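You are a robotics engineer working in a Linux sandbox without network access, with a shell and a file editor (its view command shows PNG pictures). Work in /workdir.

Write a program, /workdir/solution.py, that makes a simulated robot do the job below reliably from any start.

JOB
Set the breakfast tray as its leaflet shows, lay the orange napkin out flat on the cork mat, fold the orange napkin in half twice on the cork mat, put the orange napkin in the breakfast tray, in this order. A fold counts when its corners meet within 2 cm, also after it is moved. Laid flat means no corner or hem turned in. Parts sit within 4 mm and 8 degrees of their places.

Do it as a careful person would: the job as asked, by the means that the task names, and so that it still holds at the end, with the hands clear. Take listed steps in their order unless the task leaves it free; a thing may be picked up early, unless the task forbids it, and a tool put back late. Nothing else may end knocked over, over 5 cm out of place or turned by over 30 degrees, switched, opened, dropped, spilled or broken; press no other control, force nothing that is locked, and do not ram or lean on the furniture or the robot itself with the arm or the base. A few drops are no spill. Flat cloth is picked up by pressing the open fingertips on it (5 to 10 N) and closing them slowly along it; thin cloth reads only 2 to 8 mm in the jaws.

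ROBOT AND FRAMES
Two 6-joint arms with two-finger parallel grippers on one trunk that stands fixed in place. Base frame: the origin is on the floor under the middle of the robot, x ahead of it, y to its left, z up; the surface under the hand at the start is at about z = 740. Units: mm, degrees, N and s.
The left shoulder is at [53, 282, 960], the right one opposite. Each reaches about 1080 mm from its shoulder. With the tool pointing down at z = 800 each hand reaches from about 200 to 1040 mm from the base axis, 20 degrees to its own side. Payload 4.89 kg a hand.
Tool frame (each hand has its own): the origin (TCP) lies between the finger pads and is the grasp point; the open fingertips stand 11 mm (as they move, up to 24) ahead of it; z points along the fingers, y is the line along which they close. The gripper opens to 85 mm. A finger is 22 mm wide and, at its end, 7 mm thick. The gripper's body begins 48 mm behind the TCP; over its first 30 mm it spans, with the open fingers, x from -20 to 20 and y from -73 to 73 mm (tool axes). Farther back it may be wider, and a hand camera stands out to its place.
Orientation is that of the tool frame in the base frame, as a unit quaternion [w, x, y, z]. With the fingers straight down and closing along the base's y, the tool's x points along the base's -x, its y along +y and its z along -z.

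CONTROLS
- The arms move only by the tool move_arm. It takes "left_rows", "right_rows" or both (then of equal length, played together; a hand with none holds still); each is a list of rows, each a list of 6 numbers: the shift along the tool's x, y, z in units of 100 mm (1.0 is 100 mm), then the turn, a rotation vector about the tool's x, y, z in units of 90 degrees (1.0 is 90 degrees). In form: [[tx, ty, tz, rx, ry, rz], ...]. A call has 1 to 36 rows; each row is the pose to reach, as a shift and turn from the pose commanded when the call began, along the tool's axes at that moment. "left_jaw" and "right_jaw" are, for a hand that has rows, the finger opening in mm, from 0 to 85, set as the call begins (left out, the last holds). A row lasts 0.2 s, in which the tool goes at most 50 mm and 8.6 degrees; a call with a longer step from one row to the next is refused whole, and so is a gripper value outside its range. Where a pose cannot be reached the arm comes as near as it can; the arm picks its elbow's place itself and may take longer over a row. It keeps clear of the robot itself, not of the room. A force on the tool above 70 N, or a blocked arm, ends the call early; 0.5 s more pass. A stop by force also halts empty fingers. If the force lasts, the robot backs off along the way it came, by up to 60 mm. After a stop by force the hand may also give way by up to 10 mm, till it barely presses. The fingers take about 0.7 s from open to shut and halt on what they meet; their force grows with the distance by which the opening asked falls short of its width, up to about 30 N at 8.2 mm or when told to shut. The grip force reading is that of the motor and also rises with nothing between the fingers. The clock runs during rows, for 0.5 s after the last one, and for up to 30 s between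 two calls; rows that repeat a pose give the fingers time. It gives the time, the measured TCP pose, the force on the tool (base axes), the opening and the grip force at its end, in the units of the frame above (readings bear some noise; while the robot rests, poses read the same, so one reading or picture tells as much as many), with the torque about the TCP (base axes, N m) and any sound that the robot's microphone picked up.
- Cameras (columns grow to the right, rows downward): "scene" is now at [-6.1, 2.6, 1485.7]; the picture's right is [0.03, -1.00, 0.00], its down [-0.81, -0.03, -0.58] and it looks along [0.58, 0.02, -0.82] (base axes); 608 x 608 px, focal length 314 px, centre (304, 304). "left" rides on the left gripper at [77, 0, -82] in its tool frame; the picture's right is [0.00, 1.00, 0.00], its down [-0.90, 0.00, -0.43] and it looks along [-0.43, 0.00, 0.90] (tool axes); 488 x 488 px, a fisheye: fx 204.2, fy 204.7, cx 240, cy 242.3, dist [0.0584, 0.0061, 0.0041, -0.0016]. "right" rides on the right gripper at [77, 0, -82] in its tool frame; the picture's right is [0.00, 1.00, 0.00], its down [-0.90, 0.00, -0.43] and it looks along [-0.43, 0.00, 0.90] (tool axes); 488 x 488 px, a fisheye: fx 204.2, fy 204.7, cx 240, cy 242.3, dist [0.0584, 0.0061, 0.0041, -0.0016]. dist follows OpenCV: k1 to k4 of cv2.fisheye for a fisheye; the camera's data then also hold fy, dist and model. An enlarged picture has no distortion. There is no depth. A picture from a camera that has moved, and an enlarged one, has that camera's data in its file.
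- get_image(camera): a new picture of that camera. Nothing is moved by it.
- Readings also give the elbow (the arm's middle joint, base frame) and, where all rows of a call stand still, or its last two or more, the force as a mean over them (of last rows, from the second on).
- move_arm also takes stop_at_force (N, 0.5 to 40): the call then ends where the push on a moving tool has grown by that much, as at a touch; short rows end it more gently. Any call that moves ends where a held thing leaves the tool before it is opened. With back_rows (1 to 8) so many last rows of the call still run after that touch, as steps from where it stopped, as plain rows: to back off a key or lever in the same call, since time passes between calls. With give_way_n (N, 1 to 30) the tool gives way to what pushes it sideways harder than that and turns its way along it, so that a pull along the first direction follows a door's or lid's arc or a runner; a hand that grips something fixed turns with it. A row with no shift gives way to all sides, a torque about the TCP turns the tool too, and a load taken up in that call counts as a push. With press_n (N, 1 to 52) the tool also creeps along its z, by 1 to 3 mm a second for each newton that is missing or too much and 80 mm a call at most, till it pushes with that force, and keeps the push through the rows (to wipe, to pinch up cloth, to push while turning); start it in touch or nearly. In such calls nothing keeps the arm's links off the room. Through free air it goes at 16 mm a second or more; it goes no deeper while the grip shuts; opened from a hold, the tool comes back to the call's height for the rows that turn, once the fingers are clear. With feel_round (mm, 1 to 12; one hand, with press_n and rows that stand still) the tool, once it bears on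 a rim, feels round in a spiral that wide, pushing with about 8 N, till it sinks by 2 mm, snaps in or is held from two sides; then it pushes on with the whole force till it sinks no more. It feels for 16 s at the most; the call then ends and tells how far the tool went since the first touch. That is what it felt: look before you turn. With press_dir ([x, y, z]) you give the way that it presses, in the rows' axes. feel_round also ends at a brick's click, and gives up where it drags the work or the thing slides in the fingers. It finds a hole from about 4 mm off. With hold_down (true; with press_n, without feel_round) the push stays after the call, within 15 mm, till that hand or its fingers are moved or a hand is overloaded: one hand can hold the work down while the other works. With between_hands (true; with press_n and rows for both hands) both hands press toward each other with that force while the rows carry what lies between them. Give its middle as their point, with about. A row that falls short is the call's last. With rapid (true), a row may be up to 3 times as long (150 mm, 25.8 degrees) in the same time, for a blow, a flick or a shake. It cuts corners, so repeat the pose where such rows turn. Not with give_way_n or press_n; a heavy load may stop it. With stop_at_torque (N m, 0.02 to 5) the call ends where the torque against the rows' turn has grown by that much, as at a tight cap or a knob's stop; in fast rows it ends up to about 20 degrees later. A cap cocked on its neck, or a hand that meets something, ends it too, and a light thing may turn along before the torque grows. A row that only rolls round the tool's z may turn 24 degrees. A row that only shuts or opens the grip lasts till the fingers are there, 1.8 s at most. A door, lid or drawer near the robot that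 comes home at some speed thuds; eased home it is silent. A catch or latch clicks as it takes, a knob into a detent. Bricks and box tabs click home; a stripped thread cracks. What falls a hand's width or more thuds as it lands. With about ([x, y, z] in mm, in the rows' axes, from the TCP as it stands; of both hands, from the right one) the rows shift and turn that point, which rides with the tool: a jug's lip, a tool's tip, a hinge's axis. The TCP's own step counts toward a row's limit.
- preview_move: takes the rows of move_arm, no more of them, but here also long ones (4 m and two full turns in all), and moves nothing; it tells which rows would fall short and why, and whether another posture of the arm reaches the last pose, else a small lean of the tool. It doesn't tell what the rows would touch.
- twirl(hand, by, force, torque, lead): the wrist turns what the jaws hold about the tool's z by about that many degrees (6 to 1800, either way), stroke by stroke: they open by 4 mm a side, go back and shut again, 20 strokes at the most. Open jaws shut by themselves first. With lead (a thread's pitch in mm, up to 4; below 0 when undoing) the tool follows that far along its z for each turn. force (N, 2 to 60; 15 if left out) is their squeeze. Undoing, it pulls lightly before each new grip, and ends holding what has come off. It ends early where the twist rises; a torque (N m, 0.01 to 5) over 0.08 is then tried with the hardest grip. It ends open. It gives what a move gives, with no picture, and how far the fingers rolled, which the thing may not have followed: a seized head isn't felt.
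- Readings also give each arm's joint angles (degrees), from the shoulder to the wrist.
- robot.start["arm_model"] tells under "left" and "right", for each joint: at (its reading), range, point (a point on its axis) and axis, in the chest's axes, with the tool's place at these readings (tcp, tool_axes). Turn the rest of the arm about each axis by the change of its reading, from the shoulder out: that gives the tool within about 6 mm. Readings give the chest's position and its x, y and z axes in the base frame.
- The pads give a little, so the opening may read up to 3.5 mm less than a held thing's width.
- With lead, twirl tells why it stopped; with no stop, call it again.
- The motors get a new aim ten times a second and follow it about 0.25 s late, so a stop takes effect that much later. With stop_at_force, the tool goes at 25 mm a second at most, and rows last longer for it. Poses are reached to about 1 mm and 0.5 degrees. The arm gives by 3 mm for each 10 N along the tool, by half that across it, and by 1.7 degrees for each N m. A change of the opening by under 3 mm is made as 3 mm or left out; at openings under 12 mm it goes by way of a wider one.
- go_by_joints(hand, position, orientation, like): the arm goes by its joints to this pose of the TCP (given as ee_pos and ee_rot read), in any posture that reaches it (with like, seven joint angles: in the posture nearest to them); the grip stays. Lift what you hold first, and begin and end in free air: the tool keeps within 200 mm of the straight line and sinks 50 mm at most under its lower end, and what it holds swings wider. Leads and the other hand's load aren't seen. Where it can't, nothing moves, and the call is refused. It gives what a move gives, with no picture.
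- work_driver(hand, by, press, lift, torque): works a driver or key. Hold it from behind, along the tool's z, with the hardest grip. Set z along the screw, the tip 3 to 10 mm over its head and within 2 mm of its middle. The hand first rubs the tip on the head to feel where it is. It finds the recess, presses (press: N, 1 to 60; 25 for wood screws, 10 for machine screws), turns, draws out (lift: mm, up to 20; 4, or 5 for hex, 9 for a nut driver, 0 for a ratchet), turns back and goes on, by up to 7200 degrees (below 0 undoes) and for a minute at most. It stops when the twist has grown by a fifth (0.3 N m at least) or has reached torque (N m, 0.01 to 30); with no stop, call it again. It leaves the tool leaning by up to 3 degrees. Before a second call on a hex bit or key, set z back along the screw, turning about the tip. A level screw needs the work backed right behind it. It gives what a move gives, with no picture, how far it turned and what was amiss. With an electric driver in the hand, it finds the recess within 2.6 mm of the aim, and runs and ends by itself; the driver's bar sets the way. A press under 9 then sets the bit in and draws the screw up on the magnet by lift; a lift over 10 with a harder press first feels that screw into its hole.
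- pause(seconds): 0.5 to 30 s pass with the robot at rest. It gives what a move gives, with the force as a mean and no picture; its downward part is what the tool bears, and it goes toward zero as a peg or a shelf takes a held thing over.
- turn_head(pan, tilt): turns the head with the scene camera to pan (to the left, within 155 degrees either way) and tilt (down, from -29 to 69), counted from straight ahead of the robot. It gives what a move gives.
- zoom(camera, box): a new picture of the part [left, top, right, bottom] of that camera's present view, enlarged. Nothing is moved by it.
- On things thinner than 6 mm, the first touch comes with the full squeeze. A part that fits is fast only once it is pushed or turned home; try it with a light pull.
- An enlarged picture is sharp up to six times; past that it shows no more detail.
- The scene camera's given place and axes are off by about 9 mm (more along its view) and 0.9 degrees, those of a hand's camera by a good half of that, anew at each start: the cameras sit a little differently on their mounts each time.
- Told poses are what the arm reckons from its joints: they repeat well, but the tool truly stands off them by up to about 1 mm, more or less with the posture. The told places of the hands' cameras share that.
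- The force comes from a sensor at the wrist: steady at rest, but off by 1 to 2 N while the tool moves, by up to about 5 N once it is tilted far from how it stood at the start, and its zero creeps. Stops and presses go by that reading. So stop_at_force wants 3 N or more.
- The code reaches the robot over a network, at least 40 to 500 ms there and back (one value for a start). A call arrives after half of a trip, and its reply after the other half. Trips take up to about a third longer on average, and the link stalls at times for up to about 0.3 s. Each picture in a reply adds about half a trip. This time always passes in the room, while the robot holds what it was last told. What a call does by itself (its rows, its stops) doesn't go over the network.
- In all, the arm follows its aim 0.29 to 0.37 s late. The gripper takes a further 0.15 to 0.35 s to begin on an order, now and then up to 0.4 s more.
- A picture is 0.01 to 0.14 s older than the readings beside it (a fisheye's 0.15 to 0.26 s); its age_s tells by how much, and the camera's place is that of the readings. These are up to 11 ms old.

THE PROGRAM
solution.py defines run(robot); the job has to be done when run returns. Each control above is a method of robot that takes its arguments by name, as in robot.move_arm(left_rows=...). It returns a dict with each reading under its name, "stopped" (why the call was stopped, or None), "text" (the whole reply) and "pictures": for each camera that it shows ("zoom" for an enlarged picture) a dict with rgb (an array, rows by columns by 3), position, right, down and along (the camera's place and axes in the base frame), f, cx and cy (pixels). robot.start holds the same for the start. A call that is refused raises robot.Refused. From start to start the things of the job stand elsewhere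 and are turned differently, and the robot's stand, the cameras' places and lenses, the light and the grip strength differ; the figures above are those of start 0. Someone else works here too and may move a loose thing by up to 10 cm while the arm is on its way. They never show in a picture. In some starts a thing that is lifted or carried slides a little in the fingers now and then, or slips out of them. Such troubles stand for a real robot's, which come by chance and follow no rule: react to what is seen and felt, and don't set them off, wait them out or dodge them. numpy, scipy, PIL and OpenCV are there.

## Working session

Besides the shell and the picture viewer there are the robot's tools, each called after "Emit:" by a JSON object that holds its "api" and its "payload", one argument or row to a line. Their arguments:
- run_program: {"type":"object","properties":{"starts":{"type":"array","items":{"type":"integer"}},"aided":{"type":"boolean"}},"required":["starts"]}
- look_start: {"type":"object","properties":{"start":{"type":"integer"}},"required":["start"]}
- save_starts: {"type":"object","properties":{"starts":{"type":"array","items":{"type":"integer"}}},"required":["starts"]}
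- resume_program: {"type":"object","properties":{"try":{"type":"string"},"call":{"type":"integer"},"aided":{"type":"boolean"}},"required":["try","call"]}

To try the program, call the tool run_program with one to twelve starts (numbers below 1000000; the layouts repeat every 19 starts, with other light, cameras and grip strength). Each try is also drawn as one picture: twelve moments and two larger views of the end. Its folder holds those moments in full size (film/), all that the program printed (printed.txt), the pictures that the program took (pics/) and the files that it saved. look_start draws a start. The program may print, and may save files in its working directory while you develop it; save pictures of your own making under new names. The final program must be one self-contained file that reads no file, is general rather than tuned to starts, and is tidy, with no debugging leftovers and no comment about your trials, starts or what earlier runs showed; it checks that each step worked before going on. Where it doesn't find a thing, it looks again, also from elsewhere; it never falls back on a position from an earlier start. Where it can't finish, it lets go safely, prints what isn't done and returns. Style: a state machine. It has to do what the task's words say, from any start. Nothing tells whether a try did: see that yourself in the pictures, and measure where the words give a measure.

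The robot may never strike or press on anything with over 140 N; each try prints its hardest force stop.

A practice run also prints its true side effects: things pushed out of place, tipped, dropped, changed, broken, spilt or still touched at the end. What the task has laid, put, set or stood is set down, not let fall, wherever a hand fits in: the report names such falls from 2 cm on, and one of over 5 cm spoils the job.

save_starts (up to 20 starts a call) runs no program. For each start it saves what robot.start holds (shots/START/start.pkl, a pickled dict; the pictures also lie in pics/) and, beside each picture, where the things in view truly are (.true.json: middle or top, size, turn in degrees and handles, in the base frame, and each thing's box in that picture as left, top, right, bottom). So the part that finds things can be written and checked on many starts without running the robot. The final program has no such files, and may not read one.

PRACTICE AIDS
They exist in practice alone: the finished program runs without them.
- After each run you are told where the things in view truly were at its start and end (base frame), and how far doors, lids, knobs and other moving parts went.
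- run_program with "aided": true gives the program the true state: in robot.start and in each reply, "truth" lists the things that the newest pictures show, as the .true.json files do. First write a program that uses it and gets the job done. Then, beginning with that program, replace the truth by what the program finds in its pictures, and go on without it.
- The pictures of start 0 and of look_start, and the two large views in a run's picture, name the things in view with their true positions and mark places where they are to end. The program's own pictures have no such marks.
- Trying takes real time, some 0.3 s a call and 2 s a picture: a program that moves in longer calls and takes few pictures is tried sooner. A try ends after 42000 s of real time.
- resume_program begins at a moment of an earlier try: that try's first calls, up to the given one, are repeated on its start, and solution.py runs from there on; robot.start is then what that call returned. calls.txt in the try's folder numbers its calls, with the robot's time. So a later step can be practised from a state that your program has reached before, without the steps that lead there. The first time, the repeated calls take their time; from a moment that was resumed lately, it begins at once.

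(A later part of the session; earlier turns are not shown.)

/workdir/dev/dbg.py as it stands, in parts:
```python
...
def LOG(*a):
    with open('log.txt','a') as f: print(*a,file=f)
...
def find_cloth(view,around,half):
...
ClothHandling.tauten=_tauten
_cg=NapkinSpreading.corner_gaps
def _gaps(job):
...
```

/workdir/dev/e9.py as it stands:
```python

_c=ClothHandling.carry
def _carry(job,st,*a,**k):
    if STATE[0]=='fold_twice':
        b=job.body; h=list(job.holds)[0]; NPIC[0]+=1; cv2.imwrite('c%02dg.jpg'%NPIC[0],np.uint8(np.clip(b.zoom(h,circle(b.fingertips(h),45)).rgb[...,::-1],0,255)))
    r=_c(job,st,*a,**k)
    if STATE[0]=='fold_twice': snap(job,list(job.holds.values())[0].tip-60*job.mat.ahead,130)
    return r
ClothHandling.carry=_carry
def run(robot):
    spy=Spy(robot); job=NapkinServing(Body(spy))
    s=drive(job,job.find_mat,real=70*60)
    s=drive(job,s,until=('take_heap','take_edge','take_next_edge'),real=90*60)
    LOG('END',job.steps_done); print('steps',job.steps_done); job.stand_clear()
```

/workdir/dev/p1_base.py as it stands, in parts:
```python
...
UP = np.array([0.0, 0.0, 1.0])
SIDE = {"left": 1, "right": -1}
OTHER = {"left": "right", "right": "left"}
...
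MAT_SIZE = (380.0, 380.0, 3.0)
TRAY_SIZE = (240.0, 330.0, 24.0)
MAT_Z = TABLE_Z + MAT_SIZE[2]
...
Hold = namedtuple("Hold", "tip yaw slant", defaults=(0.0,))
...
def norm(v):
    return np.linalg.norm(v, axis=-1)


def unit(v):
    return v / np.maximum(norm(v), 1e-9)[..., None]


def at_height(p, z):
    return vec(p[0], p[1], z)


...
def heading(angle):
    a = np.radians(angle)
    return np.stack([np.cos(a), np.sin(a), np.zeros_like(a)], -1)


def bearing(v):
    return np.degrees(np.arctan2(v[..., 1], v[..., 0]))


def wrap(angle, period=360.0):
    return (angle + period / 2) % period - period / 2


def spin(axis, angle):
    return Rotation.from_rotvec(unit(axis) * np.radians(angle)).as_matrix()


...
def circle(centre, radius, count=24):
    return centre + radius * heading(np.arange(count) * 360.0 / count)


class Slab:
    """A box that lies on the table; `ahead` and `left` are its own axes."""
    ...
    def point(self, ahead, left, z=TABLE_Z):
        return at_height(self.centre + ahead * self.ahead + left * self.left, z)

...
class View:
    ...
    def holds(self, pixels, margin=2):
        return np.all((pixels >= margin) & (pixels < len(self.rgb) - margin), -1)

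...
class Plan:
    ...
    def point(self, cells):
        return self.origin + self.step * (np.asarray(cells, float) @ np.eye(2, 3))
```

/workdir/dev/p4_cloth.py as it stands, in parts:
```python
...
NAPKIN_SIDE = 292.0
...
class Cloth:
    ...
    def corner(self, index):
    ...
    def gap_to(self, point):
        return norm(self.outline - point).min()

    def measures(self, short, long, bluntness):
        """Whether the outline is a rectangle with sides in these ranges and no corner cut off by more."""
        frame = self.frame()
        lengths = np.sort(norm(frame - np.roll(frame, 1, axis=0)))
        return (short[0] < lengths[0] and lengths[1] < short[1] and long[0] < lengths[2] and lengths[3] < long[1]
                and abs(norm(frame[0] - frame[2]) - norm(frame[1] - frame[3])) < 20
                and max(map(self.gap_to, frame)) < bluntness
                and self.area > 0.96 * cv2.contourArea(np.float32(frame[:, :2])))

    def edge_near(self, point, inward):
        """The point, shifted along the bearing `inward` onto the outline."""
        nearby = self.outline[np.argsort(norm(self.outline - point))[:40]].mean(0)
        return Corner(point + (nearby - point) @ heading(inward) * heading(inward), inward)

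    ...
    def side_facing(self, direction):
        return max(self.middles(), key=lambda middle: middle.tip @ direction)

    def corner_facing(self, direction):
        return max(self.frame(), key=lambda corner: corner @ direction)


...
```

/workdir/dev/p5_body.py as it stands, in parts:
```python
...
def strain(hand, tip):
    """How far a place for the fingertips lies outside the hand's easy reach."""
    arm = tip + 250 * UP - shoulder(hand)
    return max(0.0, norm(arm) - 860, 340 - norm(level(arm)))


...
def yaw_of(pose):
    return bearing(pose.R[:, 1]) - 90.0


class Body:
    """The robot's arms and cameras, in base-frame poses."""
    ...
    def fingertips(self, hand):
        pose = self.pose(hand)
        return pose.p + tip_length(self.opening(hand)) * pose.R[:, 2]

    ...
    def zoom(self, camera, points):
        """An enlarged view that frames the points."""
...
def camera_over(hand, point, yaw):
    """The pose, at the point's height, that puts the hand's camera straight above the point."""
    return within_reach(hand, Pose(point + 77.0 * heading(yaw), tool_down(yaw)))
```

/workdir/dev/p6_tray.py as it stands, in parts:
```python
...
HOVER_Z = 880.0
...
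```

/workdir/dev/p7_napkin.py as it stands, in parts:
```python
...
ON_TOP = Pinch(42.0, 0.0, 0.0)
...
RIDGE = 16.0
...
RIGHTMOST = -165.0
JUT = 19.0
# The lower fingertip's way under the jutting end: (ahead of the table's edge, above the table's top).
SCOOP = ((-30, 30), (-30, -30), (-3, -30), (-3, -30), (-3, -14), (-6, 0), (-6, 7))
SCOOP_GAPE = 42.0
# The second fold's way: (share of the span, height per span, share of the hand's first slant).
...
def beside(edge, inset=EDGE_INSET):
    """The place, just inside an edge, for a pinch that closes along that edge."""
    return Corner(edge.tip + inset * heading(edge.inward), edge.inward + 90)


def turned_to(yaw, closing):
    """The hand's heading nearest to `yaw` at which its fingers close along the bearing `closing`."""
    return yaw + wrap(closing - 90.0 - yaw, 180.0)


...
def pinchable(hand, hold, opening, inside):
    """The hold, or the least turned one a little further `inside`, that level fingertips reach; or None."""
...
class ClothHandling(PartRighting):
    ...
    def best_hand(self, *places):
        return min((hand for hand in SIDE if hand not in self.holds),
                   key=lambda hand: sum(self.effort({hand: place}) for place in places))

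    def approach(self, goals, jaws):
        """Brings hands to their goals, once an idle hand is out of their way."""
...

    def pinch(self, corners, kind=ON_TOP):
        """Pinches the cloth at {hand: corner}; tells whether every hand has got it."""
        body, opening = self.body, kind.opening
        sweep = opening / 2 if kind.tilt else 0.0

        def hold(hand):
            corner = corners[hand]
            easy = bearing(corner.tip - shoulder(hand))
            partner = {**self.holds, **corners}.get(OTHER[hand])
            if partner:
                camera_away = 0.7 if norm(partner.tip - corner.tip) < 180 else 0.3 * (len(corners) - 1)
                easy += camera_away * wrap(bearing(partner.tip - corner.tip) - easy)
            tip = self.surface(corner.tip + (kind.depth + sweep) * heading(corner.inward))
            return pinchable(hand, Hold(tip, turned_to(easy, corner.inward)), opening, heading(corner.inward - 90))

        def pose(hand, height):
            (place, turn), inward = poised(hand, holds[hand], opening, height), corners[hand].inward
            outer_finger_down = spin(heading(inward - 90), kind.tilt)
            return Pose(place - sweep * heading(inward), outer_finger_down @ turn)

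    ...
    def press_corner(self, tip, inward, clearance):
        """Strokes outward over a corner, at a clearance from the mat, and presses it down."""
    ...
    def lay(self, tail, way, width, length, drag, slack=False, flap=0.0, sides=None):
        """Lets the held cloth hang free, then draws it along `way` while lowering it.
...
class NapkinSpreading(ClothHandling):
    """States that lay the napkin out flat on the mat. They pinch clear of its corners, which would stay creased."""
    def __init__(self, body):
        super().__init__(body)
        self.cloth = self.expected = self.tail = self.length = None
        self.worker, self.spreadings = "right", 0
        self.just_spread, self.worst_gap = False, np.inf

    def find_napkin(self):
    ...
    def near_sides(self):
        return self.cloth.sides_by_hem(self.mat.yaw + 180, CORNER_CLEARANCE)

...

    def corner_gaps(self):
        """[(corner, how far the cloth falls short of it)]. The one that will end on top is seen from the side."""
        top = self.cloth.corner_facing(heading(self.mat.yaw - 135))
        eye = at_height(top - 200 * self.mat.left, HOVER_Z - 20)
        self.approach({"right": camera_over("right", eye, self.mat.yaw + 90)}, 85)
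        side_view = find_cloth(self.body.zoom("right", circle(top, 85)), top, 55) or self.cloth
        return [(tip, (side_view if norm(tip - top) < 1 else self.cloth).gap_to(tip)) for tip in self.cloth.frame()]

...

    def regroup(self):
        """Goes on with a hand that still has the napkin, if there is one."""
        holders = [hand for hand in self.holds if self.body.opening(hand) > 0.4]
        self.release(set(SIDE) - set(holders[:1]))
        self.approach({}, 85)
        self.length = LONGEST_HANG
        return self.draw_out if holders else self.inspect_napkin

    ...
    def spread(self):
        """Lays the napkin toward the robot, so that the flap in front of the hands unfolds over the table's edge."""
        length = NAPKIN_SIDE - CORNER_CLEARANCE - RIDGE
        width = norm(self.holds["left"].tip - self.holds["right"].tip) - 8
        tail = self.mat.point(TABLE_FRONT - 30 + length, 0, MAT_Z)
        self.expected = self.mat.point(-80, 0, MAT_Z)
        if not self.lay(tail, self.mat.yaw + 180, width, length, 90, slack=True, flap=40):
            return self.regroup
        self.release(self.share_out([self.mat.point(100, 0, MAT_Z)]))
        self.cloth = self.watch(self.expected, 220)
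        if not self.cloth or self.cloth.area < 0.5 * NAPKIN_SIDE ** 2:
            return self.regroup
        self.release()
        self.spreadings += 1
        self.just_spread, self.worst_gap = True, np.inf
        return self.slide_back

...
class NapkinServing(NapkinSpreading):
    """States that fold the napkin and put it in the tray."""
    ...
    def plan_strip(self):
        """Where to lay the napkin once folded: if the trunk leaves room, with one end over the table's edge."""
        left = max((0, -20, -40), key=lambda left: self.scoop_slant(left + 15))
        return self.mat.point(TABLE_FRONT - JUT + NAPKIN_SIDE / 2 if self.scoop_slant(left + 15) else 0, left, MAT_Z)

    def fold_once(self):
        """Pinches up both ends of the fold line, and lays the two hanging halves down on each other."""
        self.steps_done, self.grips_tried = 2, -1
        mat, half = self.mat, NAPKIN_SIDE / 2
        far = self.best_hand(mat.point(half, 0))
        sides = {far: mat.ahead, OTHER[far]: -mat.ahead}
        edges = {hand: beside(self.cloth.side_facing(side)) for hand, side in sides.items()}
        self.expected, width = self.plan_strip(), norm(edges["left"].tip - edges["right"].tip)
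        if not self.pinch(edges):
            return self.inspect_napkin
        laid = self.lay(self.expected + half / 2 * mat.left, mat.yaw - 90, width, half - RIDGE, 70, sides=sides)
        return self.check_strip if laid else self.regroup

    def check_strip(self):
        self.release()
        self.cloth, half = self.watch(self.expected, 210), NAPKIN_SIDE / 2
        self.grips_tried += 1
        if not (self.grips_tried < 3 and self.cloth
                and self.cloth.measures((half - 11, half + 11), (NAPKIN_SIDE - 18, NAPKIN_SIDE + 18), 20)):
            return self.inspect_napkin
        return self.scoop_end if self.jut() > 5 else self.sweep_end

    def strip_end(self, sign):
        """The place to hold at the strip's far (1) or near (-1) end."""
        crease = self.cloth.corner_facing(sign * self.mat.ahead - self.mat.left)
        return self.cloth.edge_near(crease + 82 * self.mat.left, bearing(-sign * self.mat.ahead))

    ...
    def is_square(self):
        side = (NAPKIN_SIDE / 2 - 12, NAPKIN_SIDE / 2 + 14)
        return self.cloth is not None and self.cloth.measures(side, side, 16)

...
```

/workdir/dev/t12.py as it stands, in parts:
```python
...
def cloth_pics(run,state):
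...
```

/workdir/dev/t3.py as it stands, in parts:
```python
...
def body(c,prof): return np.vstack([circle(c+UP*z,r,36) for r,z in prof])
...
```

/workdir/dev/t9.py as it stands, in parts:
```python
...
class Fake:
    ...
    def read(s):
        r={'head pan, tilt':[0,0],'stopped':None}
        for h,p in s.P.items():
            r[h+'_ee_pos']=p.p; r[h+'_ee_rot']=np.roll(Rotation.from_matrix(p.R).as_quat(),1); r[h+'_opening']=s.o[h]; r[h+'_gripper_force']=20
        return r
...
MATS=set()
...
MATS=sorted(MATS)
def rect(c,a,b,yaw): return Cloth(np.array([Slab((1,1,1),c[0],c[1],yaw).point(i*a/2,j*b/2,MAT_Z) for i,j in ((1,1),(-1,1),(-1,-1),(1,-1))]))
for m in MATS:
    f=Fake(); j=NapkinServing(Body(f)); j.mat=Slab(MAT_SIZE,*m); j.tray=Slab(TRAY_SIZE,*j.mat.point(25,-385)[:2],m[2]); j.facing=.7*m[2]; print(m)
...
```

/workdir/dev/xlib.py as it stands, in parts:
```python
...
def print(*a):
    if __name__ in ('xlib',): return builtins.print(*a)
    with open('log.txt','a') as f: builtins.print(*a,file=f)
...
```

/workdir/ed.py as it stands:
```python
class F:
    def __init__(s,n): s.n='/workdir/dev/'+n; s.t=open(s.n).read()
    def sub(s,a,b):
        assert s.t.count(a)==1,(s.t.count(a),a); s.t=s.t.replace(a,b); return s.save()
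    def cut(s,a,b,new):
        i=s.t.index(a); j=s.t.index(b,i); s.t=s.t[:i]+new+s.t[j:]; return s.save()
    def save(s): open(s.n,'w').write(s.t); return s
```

View /workdir/pics/m.png

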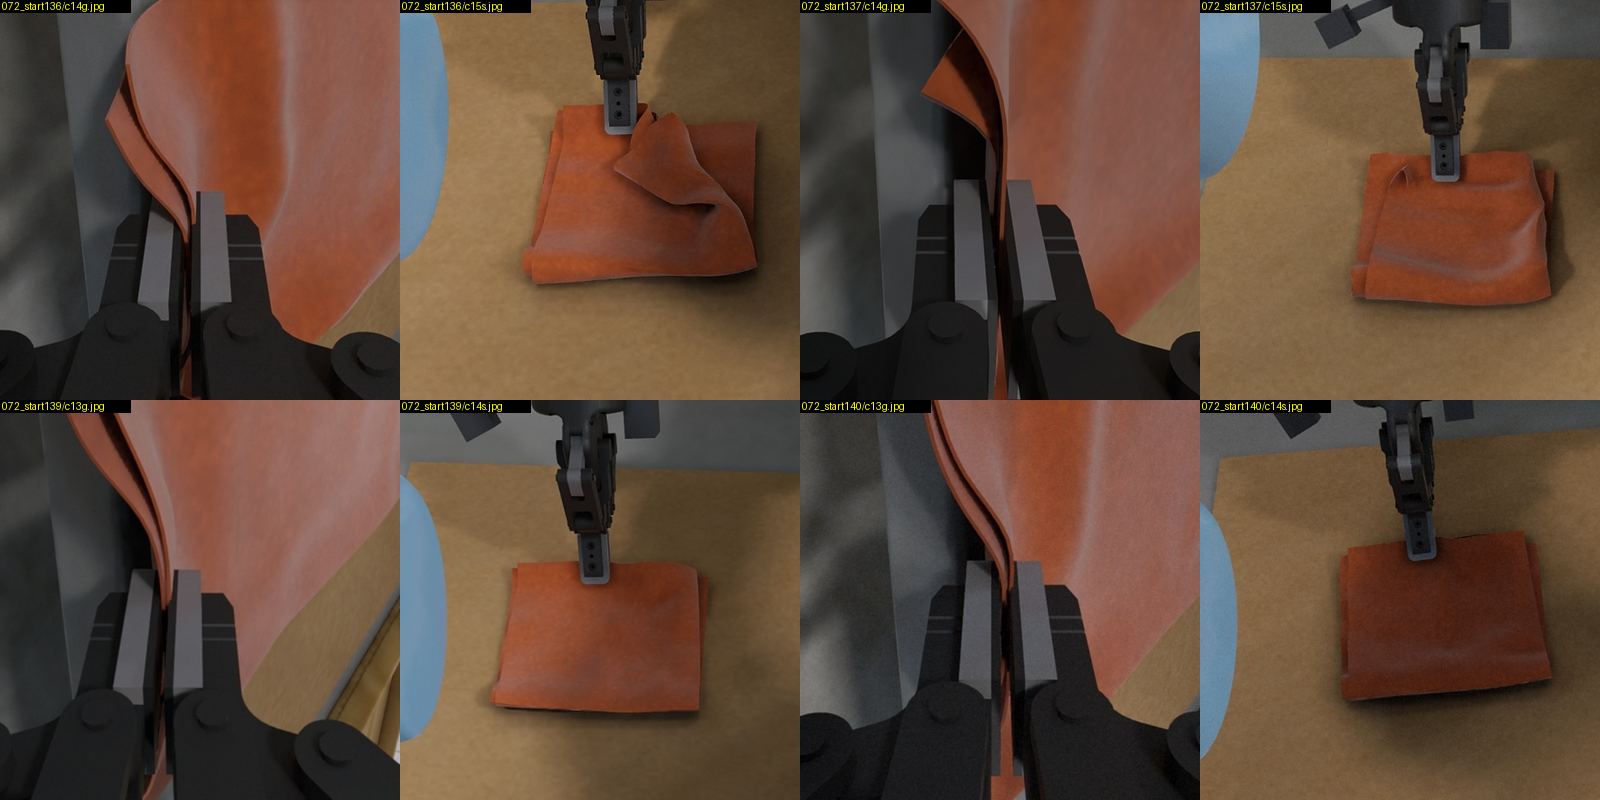

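```bash
cd /workdir && python3 - <<'P'
from ed import F
F('p4_cloth.py').sub('''    def measures(self, short''','''    def is_blunt(self, corner):
        """Whether a corner is cut off by a fold, rather than pointed."""
        outward = unit(corner - self.centre)
        reach = self.outline @ outward
        return np.ptp(self.outline[reach > reach.max() - 6] @ np.cross(UP, outward)) > 29

    def measures(self, short''')
f=F('p7_napkin.py')
f.cut('''    def corner_gaps(self):''','''    def regroup(self):''','''    def corner_gap(self, tip):
        """How far the cloth falls short of a corner. It is seen from outside, so that a raised tip counts too."""
        hand = "left" if (tip - self.cloth.centre) @ self.mat.left > 0 else "right"
        outside = SIDE[hand] * self.mat.left
        self.approach({hand: camera_over(hand, at_height(tip + 200 * outside, HOVER_Z - 20), bearing(-outside))}, 85)
        return (find_cloth(self.body.zoom(hand, circle(tip, 85)), tip, 55) or self.cloth).gap_to(tip)

    def inspect_corners(self):
        """Presses curled corners down while that helps; one that stays blunt is tucked under."""
        cloth, before = self.cloth, max(self.gaps, default=np.inf)
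        tips = [cloth.corner_facing(heading(self.mat.yaw + turn)) for turn in (-135, -45, 45, 135)]
        self.gaps = [self.corner_gap(tip) for tip in tips]
        curled = [tip for tip, gap in zip(tips, self.gaps) if gap > 14 or cloth.is_blunt(tip)]
        if curled and max(self.gaps) < before - 3:
            for tip in curled:
                self.press_corner(tip, bearing(cloth.centre - tip), 3)
            return self.inspect_napkin
        if self.spreadings < 4 and any(map(cloth.is_blunt, tips)) and self.near_sides():
            return self.turn_over
        return self.fold_once

''')
f.sub('''        self.just_spread, self.worst_gap = False, np.inf
''','''        self.just_spread, self.gaps = False, []
''').sub('''        self.just_spread, self.worst_gap = True, np.inf
''','''        self.just_spread, self.gaps = True, []
''')
f.sub('''    def pinch(self, corners, kind=ON_TOP):''','''    def pinch(self, corners, kind=ON_TOP, yaw=None):''')
f.sub('''            return pinchable(hand, Hold(tip, turned_to(easy, corner.inward)), opening, heading(corner.inward - 90))''',
'''            wanted = Hold(tip, turned_to(easy if yaw is None else yaw, corner.inward))
            return pinchable(hand, wanted, opening, heading(corner.inward - 90))''')
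f.cut('''    def fold_once(self):''','''    def check_strip(self):''','''    def far_hand(self, turn):
        """The hand that takes the side facing `turn`, which is to be the strip's far end."""
        return self.best_hand(self.mat.point(NAPKIN_SIDE / 2, 0)) if turn == 0 else "left" if turn > 0 else "right"

    def fold_cost(self, turn):
        """How ill it suits to fold the napkin turned by so much: a curled corner must not end on top."""
        curls = np.maximum(np.roll(self.gaps, -turn // 90) - 6, 0)
        far_end = self.expected + NAPKIN_SIDE / 2 * self.mat.ahead
        return curls @ CURL_WEIGHTS + abs(turn) / 45 + strain(self.far_hand(turn), far_end) ** 2 / 1000

    def fold_once(self):
        """Pinches up both ends of the fold line, and lays the two hanging halves down on each other."""
        self.steps_done, self.grips_tried, self.expected = 2, -1, self.plan_strip()
        mat, half, turn = self.mat, NAPKIN_SIDE / 2, min((0, 90, -90), key=self.fold_cost)
        far = self.far_hand(turn)
        sides = {far: mat.ahead, OTHER[far]: -mat.ahead}
        edges = {hand: beside(self.cloth.side_facing(spin(UP, turn) @ side)) for hand, side in sides.items()}
        width = norm(edges["left"].tip - edges["right"].tip)
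        if not self.pinch(edges, yaw=mat.yaw + turn if turn else None):
            return self.inspect_napkin
        laid = self.lay(self.expected + half / 2 * mat.left, mat.yaw - 90, width, half - RIDGE, 70, sides=sides)
        return self.check_strip if laid else self.regroup

''')
f.sub('''JUT = 19.0
''','''JUT = 19.0
# How much a curl matters at the near right, far right, far left and near left corner, once folded.
CURL_WEIGHTS = (1.0, 0.3, 0.1, 0.3)
''')
f.sub('''        crease = self.cloth.corner_facing(sign * self.mat.ahead - self.mat.left)
        return self.cloth.edge_near(crease + 82 * self.mat.left, bearing(-sign * self.mat.ahead))''',
'''        outward = sign * self.mat.ahead
        crease = self.cloth.corner_facing(outward - self.mat.left)
        bulge = ((self.cloth.outline[norm(self.cloth.outline - crease) < 80] - crease) @ self.mat.left).min()
        return self.cloth.edge_near(crease + (81 + bulge) * self.mat.left, bearing(-outward))''')
f.sub('''NAPKIN_SIDE / 2 + 14)''','''NAPKIN_SIDE / 2 + 21)''')
d=F('dbg.py')
d.t=d.t[:d.t.index('_cg=NapkinSpreading')]+'''_cg=NapkinSpreading.inspect_corners
def inspect_corners(job):
    r=_cg(job); LOG('GAPS FR FL NL NR',[round(g) for g in np.roll(job.gaps,-1)],''.join('B' if job.cloth.is_blunt(job.cloth.corner_facing(heading(job.mat.yaw+a))) else '-' for a in (-45,45,135,-135))); return r
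NapkinSpreading.inspect_corners=inspect_corners
_fh=NapkinServing.fold_once
def fold_once(job):
    job.expected=job.plan_strip(); LOG('TURN',min((0,90,-90),key=job.fold_cost),[round(job.fold_cost(t),1) for t in (0,90,-90)]); return _fh(job)
NapkinServing.fold_once=fold_once
'''
d.save()
P
cat > dev/t27.py <<'P'
src=open('/workdir/dev/t9.py').read(); exec(src[:src.index('for m in MATS:')]); print()
for m in MATS:
  print(m,end=' ')
  for turn in (0,90,-90):
    f=Fake(); j=NapkinServing(Body(f)); j.mat=Slab(MAT_SIZE,*m); j.tray=Slab(TRAY_SIZE,*j.mat.point(25,-385)[:2],m[2]); j.facing=.7*m[2]
    j.body.zoom=lambda *a:None; find_cloth=lambda *a:None
    j.cloth=rect(j.mat.point(0,0),292,292,m[2]); j.inspect_corners(); b=f.bad
    j.expected=j.plan_strip(); c=j.fold_cost(turn); j.fold_cost=lambda t:abs(t-turn); f.bad=f.lean=0
    n=j.fold_once(); err=max(norm(j.body.fingertips(h)-j.holds[h].tip) for h in j.holds) if j.holds else -1
    print('| %d cost %.1f %s bad %d/%d lean %d err %d'%(turn,c,n.__name__[:7],b,f.bad,f.lean,err),[int(wrap(yaw_of(j.body.pose(h))-m[2])) for h in SIDE],end=' ')
  print()
P
python3 dev/t27.py | tail -13
cat > dev/t28.py <<'P'
exec(open('/workdir/dev/t12.py').read())
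for run in ('053','058','072'):
  for name,v,mat,nap,op,st in cloth_pics(run,['check_strip']):
    cl=find_cloth(v,at_height(nap.mean(0),MAT_Z),280); cr=cl.corner_facing(-mat.ahead-mat.left)
    print(name[:2],'%.0f'%((cl.outline[norm(cl.outline-cr)<80]-cr)@mat.left).min(),end='; ')
P
python3 dev/t28.py
```

```text
    [ 35.3  74.5   9.4  85.4 100.6  45.9]
    [ 34.8  73.7  11.8  88.2 103.9  52.4]
    [ 34.3  72.4  15.4  92.2 107.1  59.2]| 90 cost 78.1 check_s bad 0/5 lean 61 err 77 [67, 0] | -90 cost 2.0 check_s bad 0/0 lean 50 err 0 [70, 0] 
(663, -25, 0) | 0 cost 0.0 check_s bad 0/0 lean 0 err 0 [0, 0] | 90 cost 2.0 check_s bad 0/0 lean 0 err 0 [0, 0] | -90 cost 2.0 check_s bad 0/0 lean 0 err 0 [0, 0] 
(663, 125, 0) | 0 cost 0.0 check_s bad 0/0 lean 0 err 0 [0, 0] | 90 cost 2.0 check_s bad 0/0 lean 0 err 0 [0, 0] | -90 cost 2.0 check_s bad 0/0 lean 8 err 0 [0, 0] 
(663, 175, 0) | 0 cost 0.0 check_s bad 0/0 lean 0 err 0 [0, 0] | 90 cost 2.0 check_s bad 0/0 lean 0 err 0 [0, 0] | -90 cost 2.5 check_s bad 0/0 lean 18 err 0 [0, 0] 
(713, 25, 0) | 0 cost 0.0 check_s bad 0/0 lean 0 err 0 [0, 0] | 90 cost 2.0 check_s bad 0/0 lean 0 err 0 [0, 0] | -90 cost 2.0 check_s bad 0/0 lean 4 err 0 [0, 0] 
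(713, 75, 0) | 0 cost 0.0 check_s bad 0/0 lean 0 err 0 [0, 0] | 90 cost 2.0 check_s bad 0/0 lean 0 err 0 [0, 0] | -90 cost 2.0 check_s bad 0/0 lean 10 err 0 [0, 0] 
(713, 125, 0) | 0 cost 0.0 check_s bad 0/0 lean 0 err 0 [0, 0] | 90 cost 2.0 check_s bad 0/0 lean 0 err 0 [0, 0] | -90 cost 2.3 check_s bad 0/0 lean 14 err 0 [0, 0] 
(763, 125, 0) | 0 cost 0.0 check_s bad 0/0 lean 0 err 0 [0, 0] | 90 cost 2.0 check_s bad 0/0 lean 0 err 0 [0, 0] | -90 cost 6.7 check_s bad 0/0 lean 26 err 0 [0, 0] 
(813, 75, 0) | 0 cost 0.2 check_s bad 0/0 lean 12 err 0 [0, 0] | 90 cost 2.2 check_s bad 0/0 lean 0 err 0 [0, 0] | -90 cost 8.8 check_s bad 0/0 lean 28 err 0 [0, 0] 
(813, 125, 0) | 0 cost 0.0 check_s bad 0/0 lean 7 err 0 [0, 0] | 90 cost 2.0 check_s bad 0/0 lean 0 err 0 [0, 0] | -90 cost 14.0 check_s bad 0/0 lean 36 err 0 [0, 0] 
(813, 175, 0) | 0 cost 0.0 check_s bad 0/0 lean 3 err 0 [0, 0] | 90 cost 2.0 check_s bad 0/0 lean 1 err 0 [0, 0] | -90 cost 21.1 check_s bad 0/0 lean 48 err 0 [0, 0] 
76 -3; 77 -2; 78 -1; 80 -2; 85 -1; 86 -3; 87 -3; 90 -1; 91 -1; 93 -5; 21 -1; 22 -2; 23 -4; 24 -3; 25 -3; 26 -5; 27 -1; 28 -2; 31 -3; 32 -4; 10 -3; 17 -0; 17 -4; 33 -1; 34 -3; 35 -1; 36 -9; 37 -5; 38 -2; 39 -1; 40 -2; 43 -1; 07 -2; 
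```

```bash
cd /workdir && python3 dev/t27.py | grep "^(" | head -3 | cut -c1-250; python3 - <<'P'
from ed import F
F('p7_napkin.py').sub('(81 + bulge)','(83 + bulge)')
P
cat > dev/e12.py <<'P'
_fcost=NapkinServing.fold_cost
NapkinServing.fold_cost=lambda job,t:_fcost(job,t)+(100 if t==0 else 0)+(4 if (t>0)==(int(job.mat.place[0]*1000)%2==0) else 0)
P
./mk p1_base.py p2_see.py p3_parts.py p4_cloth.py p5_body.py p6_tray.py p7_napkin.py dbg.py e12.py e9.py
```

```text
(463, 125, 0) | 0 cost 0.0 check_s bad 0/0 lean 0 err 0 [0, 0] | 90 cost 2.0 check_s bad 0/0 lean 0 err 0 [0, 0] | -90 cost 2.0 check_s bad 0/0 lean 0 err 0 [0, 0] 
(613, -25, 0) | 0 cost 0.0 check_s bad 0/0 lean 0 err 0 [0, 0] | 90 cost 2.0 check_s bad 0/0 lean 0 err 0 [0, 0] | -90 cost 2.0 check_s bad 0/0 lean 0 err 0 [0, 0] 
(663, -486, -45) | 0 cost 0.0 check_s bad 0/0 lean 10 err 0 [0, 0] 
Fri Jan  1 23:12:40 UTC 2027
```

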